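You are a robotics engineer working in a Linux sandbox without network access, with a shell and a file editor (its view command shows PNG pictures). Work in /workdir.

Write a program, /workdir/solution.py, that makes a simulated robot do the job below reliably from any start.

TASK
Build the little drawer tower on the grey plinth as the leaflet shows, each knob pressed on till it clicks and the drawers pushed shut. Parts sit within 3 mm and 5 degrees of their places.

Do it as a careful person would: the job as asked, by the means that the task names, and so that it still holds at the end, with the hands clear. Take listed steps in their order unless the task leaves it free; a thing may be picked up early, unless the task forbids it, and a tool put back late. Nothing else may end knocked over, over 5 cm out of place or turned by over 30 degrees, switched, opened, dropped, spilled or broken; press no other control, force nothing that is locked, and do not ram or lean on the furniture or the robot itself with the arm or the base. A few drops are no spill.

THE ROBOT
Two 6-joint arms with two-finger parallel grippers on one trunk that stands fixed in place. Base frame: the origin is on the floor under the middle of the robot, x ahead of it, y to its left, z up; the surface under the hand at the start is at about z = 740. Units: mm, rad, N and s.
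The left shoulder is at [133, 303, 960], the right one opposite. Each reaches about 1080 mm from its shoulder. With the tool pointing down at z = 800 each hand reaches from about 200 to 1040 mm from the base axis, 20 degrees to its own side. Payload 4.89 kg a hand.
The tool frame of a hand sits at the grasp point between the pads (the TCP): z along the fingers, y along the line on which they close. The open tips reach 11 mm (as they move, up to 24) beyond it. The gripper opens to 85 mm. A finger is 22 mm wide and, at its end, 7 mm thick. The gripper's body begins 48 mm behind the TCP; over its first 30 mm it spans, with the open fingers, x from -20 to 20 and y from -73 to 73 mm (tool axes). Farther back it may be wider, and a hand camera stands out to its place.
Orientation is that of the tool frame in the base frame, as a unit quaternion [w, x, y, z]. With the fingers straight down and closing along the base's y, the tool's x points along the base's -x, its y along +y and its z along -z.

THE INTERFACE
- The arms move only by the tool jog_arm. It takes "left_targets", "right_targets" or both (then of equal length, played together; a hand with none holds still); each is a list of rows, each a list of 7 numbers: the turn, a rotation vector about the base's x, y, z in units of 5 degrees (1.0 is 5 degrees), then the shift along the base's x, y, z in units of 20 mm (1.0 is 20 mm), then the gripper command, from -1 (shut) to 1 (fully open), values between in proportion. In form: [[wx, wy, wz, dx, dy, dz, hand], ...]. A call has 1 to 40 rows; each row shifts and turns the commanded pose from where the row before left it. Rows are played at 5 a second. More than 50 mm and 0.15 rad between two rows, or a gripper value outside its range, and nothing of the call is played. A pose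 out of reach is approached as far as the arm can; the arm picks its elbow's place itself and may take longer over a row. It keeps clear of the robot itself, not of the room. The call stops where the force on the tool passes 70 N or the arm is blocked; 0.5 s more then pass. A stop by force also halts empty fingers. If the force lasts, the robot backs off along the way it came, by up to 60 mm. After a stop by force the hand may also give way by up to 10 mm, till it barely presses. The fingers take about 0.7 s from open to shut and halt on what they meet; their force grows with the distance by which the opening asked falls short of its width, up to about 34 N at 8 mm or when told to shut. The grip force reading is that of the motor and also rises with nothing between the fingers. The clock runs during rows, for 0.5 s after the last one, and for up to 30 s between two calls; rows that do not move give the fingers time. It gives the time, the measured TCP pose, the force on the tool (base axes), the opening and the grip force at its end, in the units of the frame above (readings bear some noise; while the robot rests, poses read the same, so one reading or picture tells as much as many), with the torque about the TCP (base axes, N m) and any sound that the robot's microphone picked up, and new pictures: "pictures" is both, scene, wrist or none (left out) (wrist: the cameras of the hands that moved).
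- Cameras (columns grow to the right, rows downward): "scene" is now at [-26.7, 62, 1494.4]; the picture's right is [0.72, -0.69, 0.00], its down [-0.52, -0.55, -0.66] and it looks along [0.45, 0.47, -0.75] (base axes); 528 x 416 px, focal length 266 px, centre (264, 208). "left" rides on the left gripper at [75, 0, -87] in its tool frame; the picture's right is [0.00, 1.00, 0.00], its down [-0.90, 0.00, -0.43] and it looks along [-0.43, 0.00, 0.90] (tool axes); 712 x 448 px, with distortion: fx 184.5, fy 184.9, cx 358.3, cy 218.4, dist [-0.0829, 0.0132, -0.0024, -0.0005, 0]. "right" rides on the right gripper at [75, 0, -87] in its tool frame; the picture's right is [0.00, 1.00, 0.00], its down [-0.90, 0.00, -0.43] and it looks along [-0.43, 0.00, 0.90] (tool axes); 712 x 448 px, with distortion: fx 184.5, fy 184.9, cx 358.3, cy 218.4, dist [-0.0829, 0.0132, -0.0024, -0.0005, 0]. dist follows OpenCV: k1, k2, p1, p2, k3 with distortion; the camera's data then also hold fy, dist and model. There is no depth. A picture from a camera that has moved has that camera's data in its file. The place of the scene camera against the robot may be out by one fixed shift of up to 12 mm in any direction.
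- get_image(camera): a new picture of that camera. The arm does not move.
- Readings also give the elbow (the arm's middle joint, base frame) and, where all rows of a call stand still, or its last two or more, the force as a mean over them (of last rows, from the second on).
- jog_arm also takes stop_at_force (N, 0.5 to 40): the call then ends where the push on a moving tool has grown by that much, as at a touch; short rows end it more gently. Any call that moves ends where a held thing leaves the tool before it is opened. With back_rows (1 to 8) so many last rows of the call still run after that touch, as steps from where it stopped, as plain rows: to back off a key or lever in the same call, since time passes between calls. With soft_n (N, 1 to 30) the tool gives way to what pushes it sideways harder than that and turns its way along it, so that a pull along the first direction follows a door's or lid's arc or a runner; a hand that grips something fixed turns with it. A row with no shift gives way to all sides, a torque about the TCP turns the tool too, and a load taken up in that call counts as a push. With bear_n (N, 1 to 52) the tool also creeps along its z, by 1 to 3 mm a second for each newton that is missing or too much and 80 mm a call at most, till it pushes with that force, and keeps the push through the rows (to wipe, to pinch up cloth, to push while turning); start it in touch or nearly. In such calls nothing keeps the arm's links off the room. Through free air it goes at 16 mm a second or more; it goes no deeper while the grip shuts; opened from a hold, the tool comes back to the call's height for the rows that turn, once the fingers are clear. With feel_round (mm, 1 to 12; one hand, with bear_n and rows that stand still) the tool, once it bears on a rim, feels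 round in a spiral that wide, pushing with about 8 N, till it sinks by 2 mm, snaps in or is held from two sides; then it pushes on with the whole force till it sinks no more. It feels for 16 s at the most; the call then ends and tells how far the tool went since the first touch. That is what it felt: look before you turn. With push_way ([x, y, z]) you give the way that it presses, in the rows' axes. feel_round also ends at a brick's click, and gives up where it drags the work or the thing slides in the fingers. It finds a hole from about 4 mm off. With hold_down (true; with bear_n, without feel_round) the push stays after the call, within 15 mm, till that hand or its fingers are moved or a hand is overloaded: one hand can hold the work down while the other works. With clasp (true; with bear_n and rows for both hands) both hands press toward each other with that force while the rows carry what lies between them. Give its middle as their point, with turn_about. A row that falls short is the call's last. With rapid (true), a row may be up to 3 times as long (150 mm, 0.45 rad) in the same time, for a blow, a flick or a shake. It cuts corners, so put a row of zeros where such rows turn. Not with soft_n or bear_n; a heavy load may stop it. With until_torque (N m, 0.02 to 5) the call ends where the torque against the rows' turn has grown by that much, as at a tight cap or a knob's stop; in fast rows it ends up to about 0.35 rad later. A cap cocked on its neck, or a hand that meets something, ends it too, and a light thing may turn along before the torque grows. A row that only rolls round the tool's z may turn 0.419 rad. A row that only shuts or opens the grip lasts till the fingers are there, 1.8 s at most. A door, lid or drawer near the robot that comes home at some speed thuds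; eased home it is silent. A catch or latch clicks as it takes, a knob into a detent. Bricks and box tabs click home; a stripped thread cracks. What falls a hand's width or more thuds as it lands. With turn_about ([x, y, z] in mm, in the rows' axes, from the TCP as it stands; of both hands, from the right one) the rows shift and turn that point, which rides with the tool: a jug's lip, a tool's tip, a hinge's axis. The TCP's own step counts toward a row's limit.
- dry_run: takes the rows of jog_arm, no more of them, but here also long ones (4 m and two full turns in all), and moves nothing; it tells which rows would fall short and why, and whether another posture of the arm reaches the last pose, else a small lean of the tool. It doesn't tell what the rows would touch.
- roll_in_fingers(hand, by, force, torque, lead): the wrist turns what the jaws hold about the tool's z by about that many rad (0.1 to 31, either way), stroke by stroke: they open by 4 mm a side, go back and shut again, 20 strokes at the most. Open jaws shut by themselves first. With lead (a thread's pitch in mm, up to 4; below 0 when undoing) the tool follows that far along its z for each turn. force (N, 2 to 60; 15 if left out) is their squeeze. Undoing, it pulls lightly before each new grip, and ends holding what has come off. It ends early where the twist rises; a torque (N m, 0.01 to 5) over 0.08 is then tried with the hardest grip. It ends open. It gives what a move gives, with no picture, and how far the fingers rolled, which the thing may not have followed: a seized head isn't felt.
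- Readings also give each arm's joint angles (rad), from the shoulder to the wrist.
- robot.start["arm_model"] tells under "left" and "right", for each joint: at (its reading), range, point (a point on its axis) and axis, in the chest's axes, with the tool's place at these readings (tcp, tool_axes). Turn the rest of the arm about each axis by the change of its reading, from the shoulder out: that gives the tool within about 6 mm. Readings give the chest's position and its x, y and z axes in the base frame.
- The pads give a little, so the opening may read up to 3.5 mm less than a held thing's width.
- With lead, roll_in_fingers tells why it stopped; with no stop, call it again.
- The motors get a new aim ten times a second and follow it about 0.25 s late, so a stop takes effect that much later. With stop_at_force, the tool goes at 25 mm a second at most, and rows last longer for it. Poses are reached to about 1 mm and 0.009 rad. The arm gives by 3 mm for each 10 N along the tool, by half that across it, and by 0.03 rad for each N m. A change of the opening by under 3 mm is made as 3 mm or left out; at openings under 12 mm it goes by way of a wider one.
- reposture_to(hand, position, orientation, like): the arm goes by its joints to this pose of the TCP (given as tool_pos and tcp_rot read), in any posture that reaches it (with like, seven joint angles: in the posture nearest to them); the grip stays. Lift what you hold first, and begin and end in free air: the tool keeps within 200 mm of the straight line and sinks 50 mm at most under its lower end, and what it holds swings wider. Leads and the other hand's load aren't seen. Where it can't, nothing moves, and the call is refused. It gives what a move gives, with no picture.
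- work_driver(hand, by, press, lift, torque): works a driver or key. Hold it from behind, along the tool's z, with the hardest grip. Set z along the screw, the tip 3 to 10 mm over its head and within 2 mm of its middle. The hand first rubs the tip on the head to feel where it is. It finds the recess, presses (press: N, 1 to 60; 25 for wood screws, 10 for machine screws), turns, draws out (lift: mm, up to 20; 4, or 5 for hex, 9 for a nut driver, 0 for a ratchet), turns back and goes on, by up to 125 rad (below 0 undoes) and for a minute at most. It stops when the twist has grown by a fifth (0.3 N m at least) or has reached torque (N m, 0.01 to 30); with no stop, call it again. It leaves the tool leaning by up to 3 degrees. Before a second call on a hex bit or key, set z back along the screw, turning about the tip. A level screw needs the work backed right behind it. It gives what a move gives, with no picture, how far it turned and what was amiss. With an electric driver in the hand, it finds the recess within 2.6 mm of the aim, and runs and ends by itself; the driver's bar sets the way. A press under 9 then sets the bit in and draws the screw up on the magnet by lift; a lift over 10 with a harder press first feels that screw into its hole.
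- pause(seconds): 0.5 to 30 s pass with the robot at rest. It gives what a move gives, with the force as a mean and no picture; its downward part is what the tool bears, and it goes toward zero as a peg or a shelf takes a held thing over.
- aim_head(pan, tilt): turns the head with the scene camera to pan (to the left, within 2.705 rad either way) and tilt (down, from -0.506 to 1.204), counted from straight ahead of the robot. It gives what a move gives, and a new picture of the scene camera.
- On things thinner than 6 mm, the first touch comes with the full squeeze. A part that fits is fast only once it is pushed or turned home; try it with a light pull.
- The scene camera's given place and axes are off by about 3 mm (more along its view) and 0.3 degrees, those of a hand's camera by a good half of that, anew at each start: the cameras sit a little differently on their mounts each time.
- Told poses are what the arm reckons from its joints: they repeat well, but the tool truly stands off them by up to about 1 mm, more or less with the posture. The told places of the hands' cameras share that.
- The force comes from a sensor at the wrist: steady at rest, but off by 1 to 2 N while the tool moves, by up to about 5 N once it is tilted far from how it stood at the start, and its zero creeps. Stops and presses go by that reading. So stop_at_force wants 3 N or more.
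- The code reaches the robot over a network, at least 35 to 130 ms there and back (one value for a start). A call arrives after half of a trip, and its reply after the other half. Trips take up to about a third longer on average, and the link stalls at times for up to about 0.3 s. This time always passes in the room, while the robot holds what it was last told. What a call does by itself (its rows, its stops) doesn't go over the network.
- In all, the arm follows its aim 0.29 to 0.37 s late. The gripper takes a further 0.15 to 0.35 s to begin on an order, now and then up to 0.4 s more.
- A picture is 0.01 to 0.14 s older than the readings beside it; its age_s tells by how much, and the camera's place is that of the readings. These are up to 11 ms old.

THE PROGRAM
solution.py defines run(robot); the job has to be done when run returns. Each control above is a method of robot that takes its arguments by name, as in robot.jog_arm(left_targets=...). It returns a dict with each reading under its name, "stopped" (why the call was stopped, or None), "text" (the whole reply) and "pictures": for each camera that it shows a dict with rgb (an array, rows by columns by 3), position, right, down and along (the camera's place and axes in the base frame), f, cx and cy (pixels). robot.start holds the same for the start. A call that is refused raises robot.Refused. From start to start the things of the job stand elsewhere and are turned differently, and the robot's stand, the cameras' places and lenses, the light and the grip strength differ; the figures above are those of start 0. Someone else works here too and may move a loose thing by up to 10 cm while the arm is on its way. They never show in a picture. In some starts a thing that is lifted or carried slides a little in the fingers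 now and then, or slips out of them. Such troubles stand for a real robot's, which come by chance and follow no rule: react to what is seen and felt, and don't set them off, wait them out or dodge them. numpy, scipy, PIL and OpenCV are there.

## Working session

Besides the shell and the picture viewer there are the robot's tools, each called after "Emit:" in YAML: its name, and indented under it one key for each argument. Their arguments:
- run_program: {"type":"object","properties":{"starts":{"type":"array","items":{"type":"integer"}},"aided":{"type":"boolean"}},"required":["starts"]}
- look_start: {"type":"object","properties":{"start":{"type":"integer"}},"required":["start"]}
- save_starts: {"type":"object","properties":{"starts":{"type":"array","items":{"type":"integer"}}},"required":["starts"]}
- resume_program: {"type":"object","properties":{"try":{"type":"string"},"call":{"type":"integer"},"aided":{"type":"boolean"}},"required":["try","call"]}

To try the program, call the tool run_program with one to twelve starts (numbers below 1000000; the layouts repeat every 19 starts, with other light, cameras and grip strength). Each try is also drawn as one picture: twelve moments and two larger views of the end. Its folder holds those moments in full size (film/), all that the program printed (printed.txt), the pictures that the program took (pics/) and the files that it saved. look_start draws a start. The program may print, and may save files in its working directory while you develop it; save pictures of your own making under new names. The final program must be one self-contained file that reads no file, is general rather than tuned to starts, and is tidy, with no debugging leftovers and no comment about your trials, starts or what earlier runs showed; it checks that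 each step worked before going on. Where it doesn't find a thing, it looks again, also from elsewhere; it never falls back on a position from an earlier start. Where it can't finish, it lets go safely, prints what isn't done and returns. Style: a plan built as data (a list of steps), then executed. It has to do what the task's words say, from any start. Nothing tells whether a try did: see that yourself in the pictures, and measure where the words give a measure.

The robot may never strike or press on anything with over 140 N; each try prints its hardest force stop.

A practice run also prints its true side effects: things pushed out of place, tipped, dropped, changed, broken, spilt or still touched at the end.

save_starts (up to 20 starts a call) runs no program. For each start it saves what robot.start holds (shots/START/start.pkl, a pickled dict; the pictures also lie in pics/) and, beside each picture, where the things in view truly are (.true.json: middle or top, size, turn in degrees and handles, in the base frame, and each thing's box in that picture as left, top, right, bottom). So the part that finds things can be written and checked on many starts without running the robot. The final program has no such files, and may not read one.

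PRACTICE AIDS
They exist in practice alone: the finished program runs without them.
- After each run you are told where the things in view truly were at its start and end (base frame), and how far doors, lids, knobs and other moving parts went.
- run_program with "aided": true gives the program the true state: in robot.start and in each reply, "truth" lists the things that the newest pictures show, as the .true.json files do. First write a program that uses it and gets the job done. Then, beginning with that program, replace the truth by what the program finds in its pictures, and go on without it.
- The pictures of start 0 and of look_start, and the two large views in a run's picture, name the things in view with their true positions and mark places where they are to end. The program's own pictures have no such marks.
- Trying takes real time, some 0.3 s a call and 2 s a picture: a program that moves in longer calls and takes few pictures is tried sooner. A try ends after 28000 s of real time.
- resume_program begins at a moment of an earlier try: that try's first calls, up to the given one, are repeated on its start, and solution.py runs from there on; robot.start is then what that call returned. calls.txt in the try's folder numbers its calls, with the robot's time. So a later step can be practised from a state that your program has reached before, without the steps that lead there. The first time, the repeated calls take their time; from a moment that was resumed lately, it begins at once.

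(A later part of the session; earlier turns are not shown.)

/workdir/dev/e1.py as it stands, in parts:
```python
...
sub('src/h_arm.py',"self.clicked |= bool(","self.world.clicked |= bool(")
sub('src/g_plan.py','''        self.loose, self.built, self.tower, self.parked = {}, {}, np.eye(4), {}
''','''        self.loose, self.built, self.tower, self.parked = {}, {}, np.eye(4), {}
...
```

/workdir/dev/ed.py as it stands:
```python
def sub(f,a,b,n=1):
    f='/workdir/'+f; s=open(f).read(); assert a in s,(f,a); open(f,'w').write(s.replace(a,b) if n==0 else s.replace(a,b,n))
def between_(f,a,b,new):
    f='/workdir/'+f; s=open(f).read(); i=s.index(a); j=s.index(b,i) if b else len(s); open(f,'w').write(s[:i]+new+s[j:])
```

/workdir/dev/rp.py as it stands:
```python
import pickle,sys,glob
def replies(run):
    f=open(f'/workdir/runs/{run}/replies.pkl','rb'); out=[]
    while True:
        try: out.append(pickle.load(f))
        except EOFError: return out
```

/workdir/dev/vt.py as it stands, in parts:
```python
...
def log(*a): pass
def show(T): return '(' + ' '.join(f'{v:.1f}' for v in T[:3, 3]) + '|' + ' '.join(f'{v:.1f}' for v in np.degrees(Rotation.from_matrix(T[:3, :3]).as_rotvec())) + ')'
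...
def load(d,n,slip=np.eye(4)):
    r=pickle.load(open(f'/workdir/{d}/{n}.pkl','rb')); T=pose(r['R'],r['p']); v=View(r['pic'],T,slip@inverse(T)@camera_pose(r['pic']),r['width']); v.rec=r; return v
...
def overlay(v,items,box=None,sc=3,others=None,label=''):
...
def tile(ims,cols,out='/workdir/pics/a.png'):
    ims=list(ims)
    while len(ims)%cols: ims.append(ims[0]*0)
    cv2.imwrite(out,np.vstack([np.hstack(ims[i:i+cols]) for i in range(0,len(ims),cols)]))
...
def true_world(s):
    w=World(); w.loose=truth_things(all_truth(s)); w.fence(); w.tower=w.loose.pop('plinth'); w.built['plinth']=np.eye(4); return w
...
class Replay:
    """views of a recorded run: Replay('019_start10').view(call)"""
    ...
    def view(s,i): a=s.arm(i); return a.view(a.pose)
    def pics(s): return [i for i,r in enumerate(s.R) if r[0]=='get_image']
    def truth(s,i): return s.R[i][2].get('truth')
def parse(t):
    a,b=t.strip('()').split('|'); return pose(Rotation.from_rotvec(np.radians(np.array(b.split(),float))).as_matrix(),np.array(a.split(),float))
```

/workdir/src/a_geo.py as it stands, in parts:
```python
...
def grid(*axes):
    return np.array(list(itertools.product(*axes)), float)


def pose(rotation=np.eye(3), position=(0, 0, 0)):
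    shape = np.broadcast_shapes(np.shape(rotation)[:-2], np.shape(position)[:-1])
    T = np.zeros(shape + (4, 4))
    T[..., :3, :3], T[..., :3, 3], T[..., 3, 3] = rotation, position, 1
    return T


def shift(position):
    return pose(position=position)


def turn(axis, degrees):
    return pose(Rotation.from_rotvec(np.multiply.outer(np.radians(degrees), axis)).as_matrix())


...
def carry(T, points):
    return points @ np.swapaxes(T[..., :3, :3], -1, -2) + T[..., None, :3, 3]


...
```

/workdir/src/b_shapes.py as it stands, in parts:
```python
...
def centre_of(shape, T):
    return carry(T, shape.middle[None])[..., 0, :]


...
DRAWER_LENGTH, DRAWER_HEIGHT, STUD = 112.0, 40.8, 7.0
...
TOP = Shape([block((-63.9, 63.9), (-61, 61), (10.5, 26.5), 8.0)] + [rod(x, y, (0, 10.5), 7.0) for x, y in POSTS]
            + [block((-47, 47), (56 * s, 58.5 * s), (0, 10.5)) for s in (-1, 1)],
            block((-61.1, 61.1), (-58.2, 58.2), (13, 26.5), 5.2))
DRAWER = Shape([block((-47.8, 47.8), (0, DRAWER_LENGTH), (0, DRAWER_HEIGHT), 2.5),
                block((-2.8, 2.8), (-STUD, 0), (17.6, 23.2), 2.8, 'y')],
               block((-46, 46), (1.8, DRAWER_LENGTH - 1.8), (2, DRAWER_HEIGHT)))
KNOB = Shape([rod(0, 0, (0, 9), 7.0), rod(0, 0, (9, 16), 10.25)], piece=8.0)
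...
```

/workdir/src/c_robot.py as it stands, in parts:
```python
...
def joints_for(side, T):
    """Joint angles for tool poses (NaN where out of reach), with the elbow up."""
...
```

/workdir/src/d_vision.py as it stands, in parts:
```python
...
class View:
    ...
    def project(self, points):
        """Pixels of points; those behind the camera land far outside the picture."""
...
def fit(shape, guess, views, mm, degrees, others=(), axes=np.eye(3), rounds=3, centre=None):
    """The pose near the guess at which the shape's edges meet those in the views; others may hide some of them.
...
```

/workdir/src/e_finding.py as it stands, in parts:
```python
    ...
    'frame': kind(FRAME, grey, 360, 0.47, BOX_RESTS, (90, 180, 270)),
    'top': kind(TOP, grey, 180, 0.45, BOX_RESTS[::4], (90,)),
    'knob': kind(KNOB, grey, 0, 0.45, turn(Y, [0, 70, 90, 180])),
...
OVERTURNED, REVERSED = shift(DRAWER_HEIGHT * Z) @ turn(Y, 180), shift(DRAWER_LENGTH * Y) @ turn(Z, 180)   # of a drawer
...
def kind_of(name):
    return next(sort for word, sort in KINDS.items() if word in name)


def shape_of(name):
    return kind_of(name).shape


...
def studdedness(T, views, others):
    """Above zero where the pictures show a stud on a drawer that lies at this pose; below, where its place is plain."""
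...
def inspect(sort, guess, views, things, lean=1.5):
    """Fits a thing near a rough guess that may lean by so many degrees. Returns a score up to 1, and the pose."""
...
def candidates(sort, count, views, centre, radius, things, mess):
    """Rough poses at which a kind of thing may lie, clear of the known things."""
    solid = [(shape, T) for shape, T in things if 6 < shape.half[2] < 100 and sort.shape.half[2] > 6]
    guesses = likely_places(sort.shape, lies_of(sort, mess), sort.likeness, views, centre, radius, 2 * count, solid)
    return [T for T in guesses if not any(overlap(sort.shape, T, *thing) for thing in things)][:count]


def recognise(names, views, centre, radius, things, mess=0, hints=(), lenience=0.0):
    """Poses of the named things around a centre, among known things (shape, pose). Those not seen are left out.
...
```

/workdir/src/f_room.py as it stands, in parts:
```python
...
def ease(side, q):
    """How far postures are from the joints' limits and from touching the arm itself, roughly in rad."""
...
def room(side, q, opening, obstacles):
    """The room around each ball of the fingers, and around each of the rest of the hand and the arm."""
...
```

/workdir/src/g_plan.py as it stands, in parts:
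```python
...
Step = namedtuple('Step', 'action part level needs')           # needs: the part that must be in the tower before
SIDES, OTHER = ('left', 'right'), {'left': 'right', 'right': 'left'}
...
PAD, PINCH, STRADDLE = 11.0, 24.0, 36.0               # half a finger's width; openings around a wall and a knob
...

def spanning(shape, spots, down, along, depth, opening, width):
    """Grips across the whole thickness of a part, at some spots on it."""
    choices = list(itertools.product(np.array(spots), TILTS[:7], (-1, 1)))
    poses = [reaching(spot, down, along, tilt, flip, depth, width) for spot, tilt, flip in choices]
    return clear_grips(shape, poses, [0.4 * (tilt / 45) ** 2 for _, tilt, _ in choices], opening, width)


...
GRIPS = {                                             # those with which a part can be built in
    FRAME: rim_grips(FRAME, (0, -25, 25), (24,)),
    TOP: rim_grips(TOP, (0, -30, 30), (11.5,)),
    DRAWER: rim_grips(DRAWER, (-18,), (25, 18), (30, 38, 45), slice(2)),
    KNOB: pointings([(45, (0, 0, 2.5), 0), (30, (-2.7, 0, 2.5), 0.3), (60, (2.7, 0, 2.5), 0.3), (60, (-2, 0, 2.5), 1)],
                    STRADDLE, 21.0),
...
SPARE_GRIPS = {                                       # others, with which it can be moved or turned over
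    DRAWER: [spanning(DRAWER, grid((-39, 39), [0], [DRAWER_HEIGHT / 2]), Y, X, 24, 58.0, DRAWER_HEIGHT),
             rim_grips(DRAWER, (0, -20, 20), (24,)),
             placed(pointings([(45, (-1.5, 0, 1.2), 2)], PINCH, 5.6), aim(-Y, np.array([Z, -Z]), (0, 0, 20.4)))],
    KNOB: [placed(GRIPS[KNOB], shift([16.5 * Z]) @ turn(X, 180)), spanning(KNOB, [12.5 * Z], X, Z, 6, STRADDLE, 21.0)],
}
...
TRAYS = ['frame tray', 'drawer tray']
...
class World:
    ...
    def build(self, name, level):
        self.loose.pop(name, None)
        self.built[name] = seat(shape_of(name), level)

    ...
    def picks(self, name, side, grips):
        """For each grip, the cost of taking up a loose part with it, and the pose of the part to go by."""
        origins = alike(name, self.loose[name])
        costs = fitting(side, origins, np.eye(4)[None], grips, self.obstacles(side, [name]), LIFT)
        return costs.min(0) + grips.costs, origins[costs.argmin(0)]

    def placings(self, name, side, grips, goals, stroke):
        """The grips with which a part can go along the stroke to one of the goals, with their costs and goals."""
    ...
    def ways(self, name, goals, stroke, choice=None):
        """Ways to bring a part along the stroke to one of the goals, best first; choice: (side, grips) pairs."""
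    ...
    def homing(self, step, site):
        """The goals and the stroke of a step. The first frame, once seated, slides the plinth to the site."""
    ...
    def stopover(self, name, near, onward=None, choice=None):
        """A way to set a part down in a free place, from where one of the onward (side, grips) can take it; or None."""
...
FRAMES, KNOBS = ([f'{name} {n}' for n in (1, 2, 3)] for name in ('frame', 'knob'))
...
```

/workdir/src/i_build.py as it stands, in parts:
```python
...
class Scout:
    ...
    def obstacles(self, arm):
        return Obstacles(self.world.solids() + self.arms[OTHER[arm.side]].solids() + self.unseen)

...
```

```bash
cd /workdir; for s in 9 3 2; do echo == $s; grep -n "DROP\|SETBACK\|refound\|stopover\|take \|sharpen" runs/036_start$s/log.txt | cut -c1-150 | sed -E 's/SETBACK [0-9]+/SETBACK/' | awk '!seen[substr($0,index($0,":")+1,34)]++' | tail -n +$([ $s = 9 ] && echo 42 || echo 14) | head -42; done
```

```text
== 9
357:DROP knob 1 (589.9 574.2 947.0|-34.2 89.3 75.6) tower (-18.4 -85.7 206.6|77.8 46.0 -51.4) # 385
359:SETBACK the knob 1 slipped out of the fingers
362:  refound knob 1 (629.2 552.9 757.4|-0.3 177.9 -1.5) [true off [-0.5 -0.2  1.4] yaw 79.2]
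363:  stopover ('left', np.float64(7.9), '(589.8 303.9 754.2|104.1 37.9 -104.1)')
364:  take knob 1 left 7.9 grip (-17.5 -0.0 -7.7|-0.0 60.0 -0.0) # 394
365:   sharpen knob 1 0.71 11 change (-1.0 -1.4 1.3|-1.0 2.0 0.0) [true off [ 0.3 -1.5  0.1] yaw 79.2]
371:  take knob 1 left 6.5 grip (-17.5 0.0 24.2|155.9 0.0 90.0) # 408
372:   sharpen knob 1 0.76 8 change (-0.1 -0.3 -0.1|-0.4 0.0 -0.0) [true off [-0.2 -0.6  0.3] yaw 91.6]
392:  take knob 2 left 4.65 grip (-9.4 0.0 27.5|166.3 0.0 68.9) # 437
393:   sharpen knob 2 0.75 7 change (-0.5 -0.3 0.3|-0.0 0.3 0.0) [true off [-0.5 -0.3  0. ] yaw -89.8]
398:DROP knob 2 (696.0 442.2 966.9|-58.4 79.3 79.6) tower (-162.0 6.1 227.0|63.8 65.2 -46.5) # 446
400:SETBACK the knob 2 slipped out of the fingers
403:  refound knob 2 (641.2 587.4 756.8|0.7 -178.9 -1.2) [true off [-1.   0.5  0.8] yaw 121.5]
404:  stopover ('left', np.float64(8.4), '(589.8 304.3 754.2|104.1 37.9 -104.1)')
405:  take knob 2 left 8.41 grip (-17.5 -0.0 -7.7|-0.0 60.0 -0.0) # 455
406:   sharpen knob 2 0.72 11 change (-0.1 -1.4 0.7|0.8 -1.1 -0.0) [true off [-0.7 -1.1  0.1] yaw 121.5]
412:  take knob 2 left 6.79 grip (-17.5 0.0 24.2|155.9 0.0 90.0) # 469
413:   sharpen knob 2 0.78 8 change (-0.0 -0.1 0.2|-0.5 0.0 -0.0) [true off [-0.3 -0.5  0.3] yaw -88.8]
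432:  stopover None
433:SETBACK there is no way to bring the knob 3 to the tower
435:  refound knob 3 (525.0 208.3 742.9|-1.5 -1.0 -1.0) [true off [-0.1 -0.5 -1.1] yaw 53.0]
440:  refound knob 3 (525.1 207.7 743.7|-3.4 -2.9 -1.5) [true off [-0.3 -0.8 -0.4] yaw 52.6]
445:  refound knob 3 (525.3 207.7 744.3|-4.1 -2.9 -1.4) [true off [-0.1 -0.7  0.2] yaw 52.7]
450:  refound knob 3 (525.7 208.0 743.7|-4.1 -4.9 -0.7) [true off [-0.  -0.4 -0.3] yaw 53.5]
455:  refound knob 3 (525.7 207.5 743.3|-3.7 -5.0 0.7) [true off [-0.  -1.  -0.8] yaw 54.9]
460:  refound knob 3 (526.1 207.9 743.9|-4.5 -6.4 0.4) [true off [ 0.2 -0.5 -0.1] yaw 54.6]
465:  refound knob 3 (524.8 208.7 742.5|0.0 0.2 -0.2) [true off [-0.1 -0.3 -1.5] yaw 53.8]
470:  refound knob 3 (524.7 208.1 743.6|-1.0 -0.2 -0.9) [true off [-0.3 -0.8 -0.4] yaw 53.1]
475:  refound knob 3 (525.1 208.4 742.7|0.1 0.0 -0.0) [true off [ 0.1 -0.6 -1.3] yaw 54.0]
480:  refound knob 3 (524.6 208.8 743.3|-0.0 0.2 -0.1) [true off [-0.3 -0.2 -0.7] yaw 53.9]
== 3
90:   sharpen frame 3 0.57 90 change (0.3 0.1 -0.5|-0.2 -0.7 0.1) [true off [-0.3 -0.6  0.4] yaw 0.4]
105:  take top left 2.04 grip (42.1 -59.6 41.5|173.9 0.0 -46.6) # 125
106:   sharpen top 0.65 68 change (0.1 -0.6 -1.1|0.1 0.7 -0.2) [true off [0.3 0.1 0.3] yaw 180.0]
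115:SETBACK the top does not lie right in the fingers
116:  stopover ('left', np.float64(0.8), '(938.0 255.3 744.0|0.0 0.0 140.0)')
119:  take top left 0.11 grip (62.5 0.0 39.2|127.3 -127.3 0.0) # 143
120:   sharpen top 0.73 75 change (0.3 0.4 -0.2|0.1 0.1 -0.2) [true off [-0.1 -1.   0.1] yaw -0.2]
135:  stopover ('left', np.float64(1.7), '(755.8 126.5 852.0|-80.9 -46.7 46.7)')
136:  take teal drawer left 1.67 grip (-39.0 1.4 20.4|0.0 127.3 127.3) # 161
137:   sharpen teal drawer 0.61 31 change (1.6 1.0 -0.2|0.4 0.5 -0.1) [true off [1.5 1.8 0.4] yaw -0.4]
144:  take teal drawer left 1.03 grip (46.9 25.9 42.3|-110.4 -110.4 -29.6) # 175
145:   sharpen teal drawer 0.47 68 change (-2.7 0.1 0.6|0.1 -0.3 -0.0) [true off [ 1.4 -0.7  0.4] yaw -0.7]
160:SETBACK the tower is not where it was
173:SETBACK the teal drawer did not go into its place
202:  take pink drawer right 0.96 grip (46.9 20.9 47.7|-100.8 100.8 41.8) # 237
203:   sharpen pink drawer 0.65 50 change (-0.3 1.1 -0.4|-0.0 0.1 -0.2) [true off [-0.4  0.6  0.7] yaw -0.3]
208:DROP pink drawer (652.1 -19.7 916.0|-29.1 81.8 -83.7) tower (-117.6 -175.1 176.2|-54.3 58.8 -46.2) # 247
209:SETBACK the pink drawer slipped out of the fingers
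222:  refound pink drawer (581.1 7.0 766.2|-0.1 12.9 -96.7) [true off [-1.7  0.1  0.4] yaw 0.4]
223:  refound purple drawer (533.1 76.1 843.8|-34.3 82.4 -110.6) [true off [-5.8  4.8 -6.4] yaw -0.2]
224:  take pink drawer right 1.0 grip (46.9 23.1 48.7|-105.4 105.4 36.3) # 268
225:   sharpen pink drawer 0.64 56 change (0.4 1.7 -0.9|0.9 -1.3 0.0) [true off [-0.3  0.1  0. ] yaw 0.6]
252:  take purple drawer right 1.01 grip (-46.9 20.9 47.7|-100.8 100.8 41.8) # 294
253:   sharpen purple drawer 0.29 45 change (-2.5 -0.6 3.2|-1.7 0.3 0.5) [true off [ 46.3 -46.2  38.2] yaw -0.3]
254:SETBACK the purple drawer is not where it was
259:  refound purple drawer (480.3 133.5 730.6|4.2 -9.5 -132.9) [true off [ 0.1 -0.1 -3.7] yaw -0.1]
260:  take purple drawer left 1.57 grip (-46.9 25.9 42.3|-110.4 110.4 29.6) # 305
261:   sharpen purple drawer 0.48 58 change (2.4 4.9 -3.3|3.7 -0.5 0.6) [true off [ 1.5 -3.6 -3.1] yaw 0.4]
267:DROP purple drawer (671.8 102.6 907.7|-6.0 -8.2 -112.6) tower (-194.8 -77.0 168.1|-2.2 -8.9 -67.2) # 315
269:SETBACK the purple drawer slipped out of the fingers
274:  refound purple drawer (695.7 121.1 742.2|-3.8 0.0 -113.9) [true off [-0.4  0.4  1. ] yaw -0.9]
275:  take purple drawer right 1.1 grip (46.9 25.9 42.3|-110.4 110.4 29.6) # 325
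276:   sharpen purple drawer 0.54 58 change (-1.3 1.2 -2.7|2.0 2.5 -0.0) [true off [0.1 0.5 0. ] yaw -0.9]
287:SETBACK the purple drawer did not go into its place
315:  stopover ('right', np.float64(1.7), '(750.5 197.8 852.0|-20.5 -116.4 116.4)')
318:  take purple drawer right 1.03 grip (46.9 20.9 47.7|-100.8 100.8 41.8) # 379
319:   sharpen purple drawer 0.67 48 change (1.0 -0.2 -0.4|0.2 -0.1 0.1) [true off [-0.4 -0.2  0.8] yaw 0.2]
350:  take knob 1 right 4.01 grip (-9.4 0.0 27.5|166.3 0.0 68.9) # 413
351:   sharpen knob 1 0.78 7 change (-1.3 -0.7 -0.9|0.3 0.5 0.0) [true off [ 0.4 -0.3  0.1] yaw -46.5]
354:DROP knob 1 (530.1 -65.2 813.7|-0.0 0.1 -133.5) tower (-183.0 -292.3 72.2|0.3 0.4 -89.6) # 420
355:SETBACK the knob 1 slipped out of the fingers
359:  refound knob 1 (440.7 -69.6 747.0|75.3 30.3 -120.9) [true off [1.4 0.5 0.5] yaw 42.0]
== 2
105:SETBACK the top did not go into its place
116:  stopover ('right', np.float64(1.5), '(791.1 -72.3 852.0|-37.9 -104.1 104.1)')
117:  take teal drawer right 1.53 grip (-39.0 1.4 20.4|0.0 127.3 127.3) # 132
118:   sharpen teal drawer 0.80 31 change (-0.3 1.8 -0.2|-0.1 0.2 -0.3) [true off [-0.4 -0.4  0.9] yaw 0.4]
123:DROP teal drawer (737.1 -177.8 918.4|-78.2 52.5 -49.7) tower (169.1 188.1 178.0|-74.3 -62.2 64.3) # 142
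124:SETBACK the teal drawer slipped out of the fingers
129:  refound teal drawer (673.9 -46.2 803.7|-108.2 -26.5 -100.3) [true off [-1.4  1.3 -0.3] yaw 1.6]
130:  stopover None
131:SETBACK there is no way to bring the teal drawer to the tower
140:  refound teal drawer (675.0 -47.4 803.8|-108.0 -26.6 -100.3) [true off [-0.3  0.2 -0.2] yaw 1.1]
151:  refound teal drawer (674.8 -47.5 803.7|-108.4 -26.5 -100.2) [true off [-0.5  0.  -0.4] yaw 2.6]
162:  refound teal drawer (675.3 -48.2 803.3|-108.0 -26.8 -100.5) [true off [ 0.1 -0.6 -0.4] yaw 1.0]
173:  refound teal drawer (674.3 -47.2 804.5|-108.3 -26.5 -100.0) [true off [-1.   0.5  0.3] yaw 2.5]
184:  refound teal drawer (674.7 -47.0 804.3|-108.1 -26.6 -100.2) [true off [-0.6  0.6  0.2] yaw 1.6]
195:  refound teal drawer (674.7 -47.3 804.6|-108.1 -26.4 -100.4) [true off [-0.7  0.2  0.5] yaw 0.8]
206:  refound teal drawer (674.0 -47.0 804.3|-108.2 -26.9 -100.2) [true off [-1.2  0.7  0.5] yaw 2.8]
217:  refound teal drawer (674.1 -46.9 804.9|-108.1 -26.4 -100.3) [true off [-1.2  0.7  0.8] yaw 0.6]
228:  refound teal drawer (674.6 -46.8 804.6|-108.3 -26.7 -100.3) [true off [-0.7  0.7  0.6] yaw 2.4]
237:  refound teal drawer (674.4 -46.9 804.9|-109.0 -26.9 -100.1) [true off [-1.   0.4  0.9] yaw 6.4]
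238:  take pink drawer right 1.66 grip (46.9 23.1 48.7|-105.4 105.4 36.3) # 211
239:   sharpen pink drawer 0.66 52 change (0.6 1.1 -2.0|0.4 0.3 0.5) [true off [-0.7  0.1  1.4] yaw -0.6]
244:DROP pink drawer (548.6 42.5 955.9|-40.9 66.8 -106.3) tower (208.1 -101.4 215.9|-63.9 -17.1 22.0) # 220
246:SETBACK the pink drawer slipped out of the fingers
260:  refound pink drawer (568.4 119.4 748.5|3.0 3.4 -168.6) [true off [-1.   1.1 -1.1] yaw 0.3]
261:  refound purple drawer NO
262:  stopover ('left', np.float64(1.7), '(852.8 245.0 744.0|0.0 0.0 -60.0)')
263:  take pink drawer left 1.69 grip (-6.3 111.1 43.0|178.5 0.0 23.5) # 248
264:   sharpen pink drawer 0.77 46 change (0.5 0.4 1.7|-0.1 -0.8 -0.3) [true off [-1.4  0.5  0.5] yaw 0.1]
268:SETBACK there is no free way for the left hand
269:  stopover ('left', np.float64(1.6), '(852.8 245.0 744.0|0.0 0.0 -60.0)')
272:  take pink drawer left 1.03 grip (-46.9 23.1 48.7|-105.4 105.4 36.3) # 263
273:   sharpen pink drawer 0.69 53 change (-0.5 -0.2 -0.5|0.2 -0.0 -0.5) [true off [-0.7 -1.2  0.1] yaw -0.5]
296:SETBACK the pink drawer is not shut
307:SETBACK the purple drawer is not to be seen
360:  take knob 1 left 4.46 grip (-9.4 0.0 27.5|166.3 0.0 68.9) # 568
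361:   sharpen knob 1 0.75 7 change (-0.8 0.7 0.5|0.7 2.7 -0.0) [true off [-0.4 -0.6  0. ] yaw -43.3]
366:DROP knob 1 (645.9 64.4 852.3|-51.1 41.2 133.0) tower (115.6 -67.6 112.7|43.5 30.8 -62.1) # 577
368:SETBACK the knob 1 slipped out of the fingers
378:  refound knob 1 (545.5 126.3 750.1|-5.0 69.2 7.6) [true off [-1.1 -0.6 -1.1] yaw 103.1]
394:  refound knob 1 (544.8 127.9 750.5|-2.8 65.4 4.0) [true off [-2.   0.5 -0.2] yaw 98.2]
395:  refound teal drawer (673.1 -47.6 803.7|-107.4 -26.8 -100.2) [true off [-1.9  0.4 -0.3] yaw -0.8]
407:  refound knob 1 (544.9 126.8 749.8|-3.8 65.8 5.5) [true off [-1.8 -0.4 -1. ] yaw 99.9]
```

```bash
cd /workdir; grep -n "DROP\|SETBACK\|refound\|stopover\|take \|sharpen" runs/036_start3/log.txt | cut -c1-150 | sed -E 's/SETBACK [0-9]+/SETBACK/' | awk -F: '$1>358' | head -30; cat > dev/t56.py <<'EOF'
exec(open('/workdir/dev/vt.py').read())
rp=Replay('036_start9'); T=parse('(351.5 268.5 750.8|-4.3 -9.8 65.7)')
ims=[]
for p in [p for p in rp.pics() if 286<p<300]:
    v=rp.view(p); print(p,[round(studdedness(P,[v],[]),3) for P in (T,T@REVERSED)])
    ims.append(overlay(v,[(DRAWER,T)],sc=2,label=p))
tile(ims[:6],3)
EOF
OMP_NUM_THREADS=1 python dev/t56.py
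```

```text
359:  refound knob 1 (440.7 -69.6 747.0|75.3 30.3 -120.9) [true off [1.4 0.5 0.5] yaw 42.0]
360:  take knob 1 right 4.86 grip (-12.8 0.0 24.2|155.9 0.0 90.0) # 429
361:   sharpen knob 1 0.68 8 change (0.7 0.1 0.6|-0.3 1.1 0.1) [true off [ 0.8 -0.2 -0. ] yaw 42.0]
380:  take knob 2 right 4.11 grip (-9.4 0.0 27.5|166.3 0.0 68.9) # 456
381:   sharpen knob 2 0.77 7 change (0.7 -0.4 0.3|0.2 0.6 0.0) [true off [ 0.9 -0.1 -0. ] yaw 68.7]
400:  take knob 3 right 4.21 grip (-5.3 0.0 29.0|173.9 0.0 46.6) # 483
401:   sharpen knob 3 0.57 6 change (0.6 -1.1 -0.1|0.3 -0.5 0.0) [true off [ 0.3 -0.1  0. ] yaw -29.4]
406:DROP knob 3 (677.7 -158.7 813.3|16.4 6.9 -153.9) tower (-14.4 -257.7 73.8|10.6 10.4 -110.7) # 492
407:SETBACK the knob 3 slipped out of the fingers
409:  refound knob 3 (643.8 -203.4 738.1|-3.0 -0.7 -0.6) [true off [ 0.7 -0.  -5.9] yaw -160.6]
410:  stopover ('right', np.float64(6.1), '(785.8 138.4 740.0|0.0 0.0 0.0)')
411:  take knob 3 right 6.08 grip (-19.7 0.0 28.1|163.1 0.0 76.1) # 501
412:   sharpen knob 3 0.67 7 change (0.0 -0.5 0.2|0.7 0.1 0.0) [true off [ 0.7 -0.6 -5.6] yaw -160.6]
414:SETBACK the fingers did not get hold of the knob 3
416:  refound knob 3 (643.0 -203.7 738.3|1.0 3.1 -0.8) [true off [-0.5  0.2 -5.7] yaw -160.8]
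417:  stopover ('left', np.float64(5.5), '(785.8 138.4 740.0|0.0 0.0 0.0)')
418:  take knob 3 left 5.49 grip (-19.7 0.0 28.1|0.0 130.0 0.0) # 513
419:   sharpen knob 3 0.55 9 change (-1.9 0.7 -1.3|0.3 -0.8 -0.1) [true off [-2.6  1.  -6.9] yaw -160.8]
422:SETBACK the fingers did not get hold of the knob 3
424:  refound knob 3 (663.9 -205.6 748.3|-100.4 4.1 142.0) [true off [ 0.4 -2.8 -1. ] yaw -9.0]
425:  stopover None
426:SETBACK there is no way to bring the knob 3 to the tower
428:  refound knob 3 (656.5 -204.8 740.7|-1.8 0.8 -1.8) [true off [ 0.6 -2.6 -3.3] yaw 179.2]
430:  take knob 3 left 6.77 grip (-9.4 0.0 27.5|166.3 0.0 68.9) # 550
431:   sharpen knob 3 0.55 7 change (-1.6 2.6 -0.2|0.0 -0.0 -0.0) [true off [-0.9  0.  -3.6] yaw 179.2]
433:SETBACK the fingers did not get hold of the knob 3
435:  refound knob 3 (657.5 -206.2 740.9|-1.7 -0.7 0.2) [true off [ 1.4 -4.  -3.1] yaw -178.8]
436:  stopover ('left', np.float64(4.5), '(786.2 136.9 740.0|0.0 0.0 -45.0)')
437:  take knob 3 left 4.51 grip (-19.7 0.0 28.1|163.1 0.0 76.1) # 562
438:   sharpen knob 3 0.51 8 change (-0.6 2.8 3.1|1.7 0.7 -0.0) [true off [ 0.8 -1.3 -0.1] yaw -178.8]
288 [np.float64(0.069), 0.0]
290 [np.float64(0.005), 0.0]
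292 [np.float64(-0.066), 0.0]
294 [np.float64(-0.111), 0.0]
298 [0.0, 0.0]
```

View /workdir/pics/a.png

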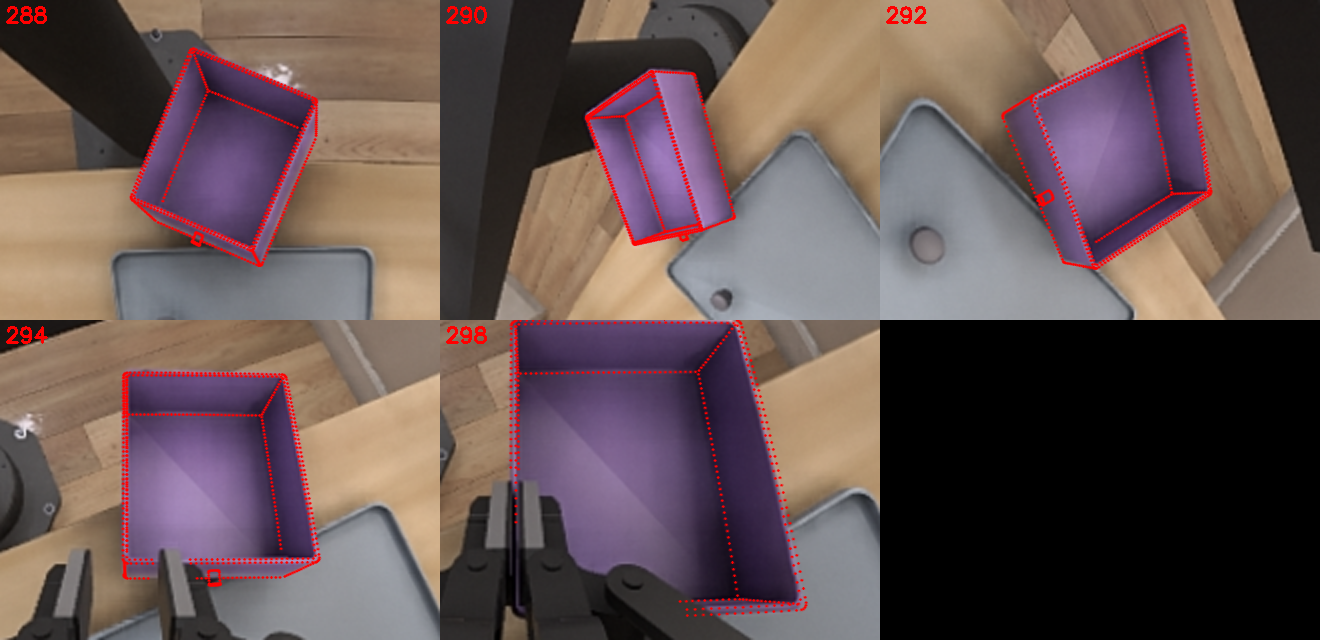

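```bash
cd /workdir; cat > dev/t57.py <<'EOF'
exec(open('/workdir/dev/vt.py').read())
rp=Replay('036_start3'); w=true_world(3)
tr=[(shape_of('drawer tray'),w.loose['drawer tray'])]
ims=[]
for hi,T0 in ((501,'(643.8 -203.4 738.1|-3.0 -0.7 -0.6)'),(550,'(656.5 -204.8 740.7|-1.8 0.8 -1.8)')):
    ps=[p for p in rp.pics() if p<=hi][-3:]; vs=[rp.view(p) for p in ps]; T0=parse(T0)
    t=[t for t in rp.truth(ps[-1]) if 'knob' in t['name'] and t['centre'][1]<-150]; print(ps,t[0]['centre'],t[0].get('foot_top_z'),{k:v for k,v in t[0].items() if k not in('centre','name','foot_top_z','box')})
    sort=kind_of('knob')
    gs=[]
    for level in (0,1): gs+=candidates(sort,12+6*level,vs,T0[:3,3],170,tr,level)
    tried=sorted((inspect(sort,T,vs,tr) for T in gs),key=first,reverse=True)
    tried+=[inspect(sort,T,vs,tr,7) for _,T in tried[:6]]
    for s,T in sorted(tried,key=first,reverse=True)[:8]: print(round(s,2),centre_of(KNOB,T).round(1),T[2,:3].round(2))
    for v in vs:
        p=v.project(np.array([t[0]['centre']],float))[0].astype(int); ims.append(overlay(v,[],box=(p[0]-20,p[1]-20,p[0]+20,p[1]+20),sc=5))
tile(ims,6)
EOF
OMP_NUM_THREADS=1 python dev/t57.py
```

```text
[497, 499, 501] [643.0, -203.0, 752.0] [744.0, 761.0] {'size': [21.0, 21.0, 17.0], 'yaw': 160.0, 'tilt': 180}
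0.59 [ 643.7 -202.5  745.9] [ 0.   -0.01  1.  ]
0.58 [ 643.7 -203.   746.1] [ 0.01 -0.05  1.  ]
0.58 [ 643.7 -202.6  745.4] [-0.02 -0.04  1.  ]
0.53 [ 644.2 -204.5  749.8] [ 0.   -0.01  1.  ]
0.52 [ 640.1 -209.   747.7] [-0.94  0.    0.34]
0.51 [ 644.3 -202.9  750. ] [-0.91 -0.02  0.41]
0.5 [ 643.6 -202.7  751.8] [-0.94  0.    0.34]
0.48 [ 640.8 -209.6  749.6] [-0.94  0.    0.33]
[544, 546, 548] [656.0, -202.0, 752.0] [744.0, 761.0] {'size': [21.0, 21.0, 17.0], 'yaw': 179.0, 'tilt': 180}
0.43 [ 660.1 -197.6  753. ] [-0.03 -0.07  1.  ]
0.39 [ 660.1 -197.3  752.2] [-0. -0.  1.]
0.36 [ 659.9 -205.   749.1] [-0.    0.07  1.  ]
0.34 [ 660.2 -205.2  749.6] [0. 0. 1.]
0.3 [783.1 -67.1 748.7] [-0.98  0.01  0.2 ]
0.29 [ 670.9 -202.9  750.4] [-0.04 -0.03  1.  ]
0.28 [787.  -59.7 753. ] [-1.   0.   0.1]
0.27 [792.1 -60.1 749.8] [-0.93 -0.    0.37]Traceback (most recent call last):
  File "/workdir/dev/t57.py", line 15, in <module>
    p=v.project(np.array([t[0]['centre']],float))[0].astype(int); ims.append(overlay(v,[],box=(p[0]-20,p[1]-20,p[0]+20,p[1]+20),sc=5))
                                                                             ~~~~~~~^^^^^^^^^^^^^^^^^^^^^^^^^^^^^^^^^^^^^^^^^^^^^^^^^
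  File "<string>", line 25, in overlay
cv2.error: OpenCV(4.12.0) /io/opencv/modules/imgproc/src/resize.cpp:4208: error: (-215:Assertion failed) !ssize.empty() in function 'resize'
```

View /workdir/pics/a.png

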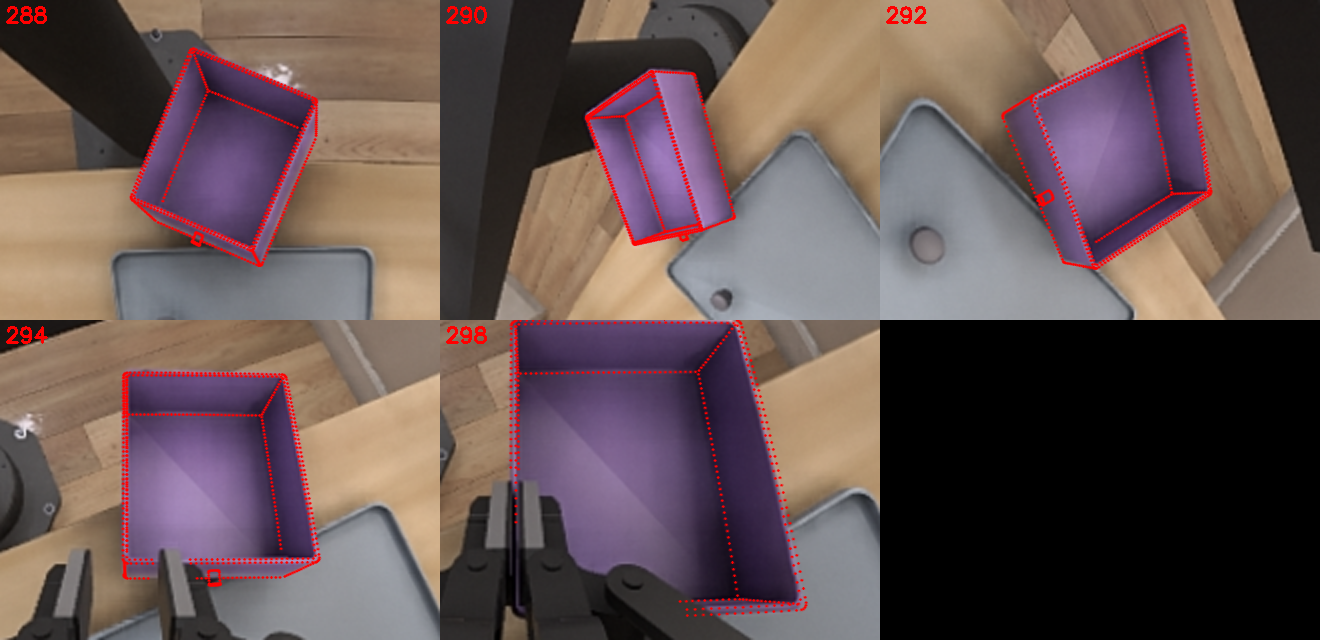

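```bash
cd /workdir; cat > dev/t57.py <<'EOF'
exec(open('/workdir/dev/vt.py').read())
for run in ['036_start3','036_start9','036_start1','035_start1','035_start3','035_start4','035_start7','035_start6']:
    L=open(f'/workdir/runs/{run}/log.txt').read().split('\n'); rp=Replay(run); w=true_world(int(run.split('start')[1])%19)
    tr=[(shape_of(n),w.loose[n]) for n in TRAYS if n in w.loose]
    for i,l in enumerate(L):
        m=re.match(r'\s+refound (knob \d) (\(.*?\))(.*)',l)
        if not m: continue
        tk=next((l2 for l2 in L[i:i+5] if 'take '+m[1] in l2),None)
        if not tk: continue
        n=int(tk.split('#')[-1]); T0=parse(m[2]); c=centre_of(KNOB,T0)
        if c[2]>780: continue
        ps=[p for p in rp.pics() if p<=n][-3:]+[next(p for p in rp.pics() if p>n)]; vs=[rp.view(p) for p in ps]
        t=min((t for p in ps for t in rp.truth(p) if 'knob' in t['name']),key=lambda t:np.linalg.norm(t['centre']-c))
        f=recognise([m[1]],vs,c,25,tr,1,[(m[1],T0)]).get(m[1])
        tilt=lambda T: round(np.degrees(np.arccos(T[2,2])))
        print(run,n,'true',t.get('tilt',0),'| first',tilt(T0),(c-t['centre']).round(1),'| second',*((tilt(f),(centre_of(KNOB,f)-t['centre']).round(1)) if f is not None else ['none']))
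EOF
OMP_NUM_THREADS=1 python dev/t57.py
```

```text
036_start3 429 true 66 | first 64 [1.4 0.5 0.5] | second 66 [ 1.   0.5 -0.5]
036_start3 501 true 180 | first 3 [ 0.7  0.  -5.9] | second 4 [ 0.9  0.1 -6.1]
036_start3 513 true 180 | first 3 [-0.6  0.2 -5.7] | second 3 [-0.8  0.2 -7.6]
036_start3 550 true 180 | first 2 [ 0.6 -2.6 -3.3] | second 3 [-0.9  1.  -1.7]
036_start3 562 true 180 | first 2 [ 1.4 -4.  -3.1] | second 2 [ 1.4 -3.6 -3.9]
036_start3 575 true 180 | first 2 [ 1.5 -4.1 -4.2] | second 1 [ 1.  -3.8 -4.1]
036_start9 394 true 180 | first 178 [-0.5 -0.2  1.4] | second 177 [-0.  -0.5  1.6]
036_start9 455 true 180 | first 179 [-1.   0.5  0.8] | second 178 [-0.9  0.1  2. ]
036_start1 309 true 96 | first 96 [-1.3 -0.2  1.2] | second 96 [-1.2 -0.4  1.1]
036_start1 347 true 180 | first 179 [-0.9 -0.5  1.7] | second 179 [-0.7 -0.6  1.5]
036_start1 365 true 180 | first 179 [-0.3 -0.4  0.3] | second 178 [-0.4  0.   1.4]
035_start1 308 true 96 | first 95 [-0.3 -0.2  0.1] | second 98 [-0.1 -0.   0.2]
035_start1 355 true 96 | first 91 [ 0.3 -0.5  0.7] | second 93 [ 0.9 -0.2 -1.2]
035_start1 468 true 0 | first 5 [-0.2 -1.8  1.3] | second 6 [-0.4 -0.7 -0. ]
035_start1 535 true 66 | first 65 [0.7 0.3 1. ] | second 72 [ 0.8  0.3 -0.3]
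035_start6 537 true 0 | first 2 [-0.5  0.5 -0.1] | second 4 [-0.1  0.7 -0.2]
```

```bash
cd /workdir; cat > dev/t58.py <<'EOF'
exec(open('/workdir/dev/vt.py').read())
rp=Replay('036_start3'); ims=[]
for n,c in ((501,(643,-203)),(513,(643,-203)),(550,(656,-202)),(562,(656,-202))):
    ps=[p for p in rp.pics() if p<=n][-2:]+[next(p for p in rp.pics() if p>n)]; vs=[rp.view(p) for p in ps]
    U=shift((*c,760))@turn(X,180); D=shift((*c,744))
    for T in (U,D): print(n,[round(fit(KNOB,T,[v],(2,2,.5),.3).support,2) for v in vs],end=' ')
    print()
    for v in vs:
        p=v.project(np.array([[*c,752.]]))[0]
        im=cv2.getRectSubPix(v.rgb,(44,44),tuple(map(float,p)))[:,:,::-1].clip(0,255).astype(np.uint8)
        ims.append(cv2.resize(im,None,fx=4,fy=4,interpolation=cv2.INTER_CUBIC))
tile(ims,6)
EOF
OMP_NUM_THREADS=1 python dev/t58.py
```

```text
501 [np.float64(0.76), np.float64(0.61), np.float64(0.72)] 501 [np.float64(0.81), np.float64(0.48), np.float64(0.7)] 
513 [np.float64(0.8), np.float64(0.69), np.float64(0.76)] 513 [np.float64(0.81), np.float64(0.46), np.float64(0.54)] 
550 [0.0, np.float64(0.87), np.float64(0.54)] 550 [0.0, np.float64(0.91), np.float64(0.58)] 
562 [np.float64(0.49), np.float64(0.35), np.float64(0.59)] 562 [np.float64(0.55), np.float64(0.41), np.float64(0.55)] 
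```

View /workdir/pics/a.png

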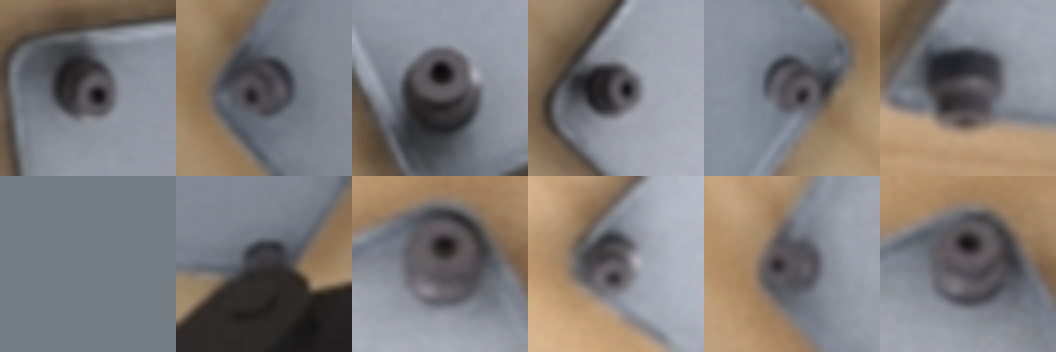

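```bash
cd /workdir; python - <<'EOF'
import glob,json,collections,os
c=collections.Counter()
for d in glob.glob('shots/*'):
    seen={}
    for f in glob.glob(d+'/**/*.true.json',recursive=True):
        j=json.load(open(f)); ts=j if isinstance(j,list) else j.get('things',j)
        for t in ts:
            if isinstance(t,dict) and 'name' in t: seen[(t['name'],tuple(t.get('centre',())))]=t
    for (n,_),t in seen.items(): c[(n.replace('pink ','').replace('teal ','').replace('purple ',''),round(t.get('tilt',0)/10)*10)]+=1
print(len(glob.glob('shots/*')),sorted(c.items()))
EOF
```

```text
59 [(('drawer knob', 0), 171), (('drawer knob', 20), 6), (('drawer tray', 0), 57), (('frame tray', 0), 26), (('grey plinth', 0), 59), (('leaflet', 0), 19), (('little drawer', 0), 177), (('tower frame', 0), 177), (('tower top', 0), 59)]
```

```bash
cd /workdir/dev; python - <<'EOF'
from ed import *
sub('src/e_finding.py',"BOX_RESTS[::4], (90,))","BOX_RESTS[::2], (90,))")
sub('src/g_plan.py','''def spanning(shape, spots, down, along, depth, opening, width):
    """Grips across the whole thickness of a part, at some spots on it."""''','''def spanning(shape, spots, down, along, depth, opening, width):
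    """Grips across the whole thickness of a part, or of a rib on it, at some spots."""''')
sub('src/g_plan.py','''    DRAWER: [spanning(DRAWER, grid((-39, 39), [0], [DRAWER_HEIGHT / 2]), Y, X, 24, 58.0, DRAWER_HEIGHT),
''','''    TOP: [spanning(TOP, grid((0, -20, 20), (-57.2, 57.2), [0]), Z, X, 9.5, PINCH, 2.5)],
    DRAWER: [spanning(DRAWER, grid((-39, 39), [0], [DRAWER_HEIGHT / 2]), Y, X, 24, 58.0, DRAWER_HEIGHT),
             *(spanning(DRAWER, grid([47.8 * s], [9], [DRAWER_HEIGHT / 2]), -s * X, Y, 24, 58.0, DRAWER_HEIGHT)
               for s in (-1, 1)),
''')
EOF
cd ..; cat > dev/t59.py <<'EOF'
exec(open('/workdir/dev/vt.py').read())
print([len(g.poses) for g in SPARE_GRIPS[TOP]+SPARE_GRIPS[DRAWER]])
def attempt(w,step):
    name=step.part
    for k in range(3):
        goals,stroke=w.homing(step,w.tower); ways=w.ways(name,goals,stroke)
        if ways: print('  direct',ways[0].side,round(ways[0].cost,1),show(ways[0].grip)); return True
        onward=[(side,w.placings(name,side,GRIPS[shape_of(name)],goals,stroke)[0]) for side in SIDES]
        t=time.time(); way=w.stopover(name,w.tower[:3,3],onward)
        if not way: print('  none',round(time.time()-t)); return False
        print('  stop',way.side,round(way.cost,1),show(way.grip),show(way.goal),round(time.time()-t)); w.loose[name]=way.goal
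w=true_world(8); w.tower=shift((815,29,740))@turn(Z,-117)
for k,n in enumerate(FRAMES): w.build(n,k)
w.loose['top']=parse('(1008.7 42.3 775.0|-163.0 -65.2 -2.8)'); attempt(w,Step('stack','top',3,'frame 3'))
w=true_world(2); w.tower=shift((780,68,740))@turn(Z,-147)
for k,n in enumerate(FRAMES+['top']): w.build(n,k)
w.loose['teal drawer']=parse('(674.7 -47.0 804.3|-108.1 -26.6 -100.2)'); attempt(w,Step('slide in','teal drawer',1,'top'))
EOF
OMP_NUM_THREADS=1 python dev/t59.py
```

```text
[84, 28, 14, 14, 200, 4]
  none 0
  none 2
```

```bash
cd /workdir; cat >> dev/t59.py <<'EOF'
def why(w,name):
    sh=shape_of(name); print(name,carry(w.loose[name],sh.corners)[:,2].round(),w.loose[name][:3,:3].round(2).tolist())
    for g in [GRIPS[sh],*SPARE_GRIPS[sh]]:
        print([int(np.isfinite(w.picks(name,s,g)[0]).sum()) for s in SIDES],[int(np.isfinite(joints_for(s,w.loose[name]@g.poses)).all(1).sum()) for s in SIDES],end=' ; ')
    print()
why(w,'teal drawer')
w=true_world(8); w.tower=shift((815,29,740))@turn(Z,-117)
for k,n in enumerate(FRAMES): w.build(n,k)
w.loose['top']=parse('(1008.7 42.3 775.0|-163.0 -65.2 -2.8)'); why(w,'top')
g=SPARE_GRIPS[TOP][0]
for s in SIDES:
    q=joints_for(s,w.loose['top']@g.poses); ok=ease(s,q)>0
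    f,r=room(s,q[ok],24,w.obstacles(s,['top'])); print(s,ok.sum(),f.min(1).round()[:12],r.min(1).round()[:12])
print([ (b.pose[:3,3].round(),b.half.round()) for b in w.bounds], w.loose['frame tray'][:3,3])
EOF
OMP_NUM_THREADS=1 python dev/t59.py
```

```text
[84, 28, 14, 14, 200, 4]
  none 0
  none 2
teal drawer [758. 757. 741. 740. 853. 851. 836. 834.] [[0.11, 0.58, 0.81], [-0.1, -0.81, 0.58], [0.99, -0.14, -0.03]]
[0, 0] [16, 0] ; [0, 0] [28, 16] ; [0, 0] [2, 0] ; [0, 6] [10, 14] ; [0, 0] [44, 2] ; [0, 0] [4, 2] ; 
top [775. 749. 768. 741. 782. 756. 775. 749.] [[0.72, 0.69, 0.0], [0.69, -0.72, 0.08], [0.06, -0.06, -1.0]]
[0, 0] [0, 0] ; [0, 0] [8, 12] ; 
left 4 [24. 24. 18. 18.] [-20. -20. -23. -23.]
right 12 [24. 24. 24. 24. 18. 18. 18. 18. 12. 12. 25. 25.] [-10.  -6. -17. -17. -17. -15. -23. -23. -35. -35. -26. -26.]
[(array([700., 150., 370.]), array([1300., 1650.,  370.])), (array([ -60.,    0., 1175.]), array([130., 130., 475.])), (array([ 1486., -1338.,   428.]), array([1000., 3000.,  428.])), (array([ 1488., -1340.,  1500.]), array([ 998., 3000., 1500.])), (array([1336., 1484.,  427.]), array([1004., 3000.,  428.])), (array([1394., 1549., 1500.]), array([ 916., 3000., 1500.]))] [995. 211. 740.]
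```

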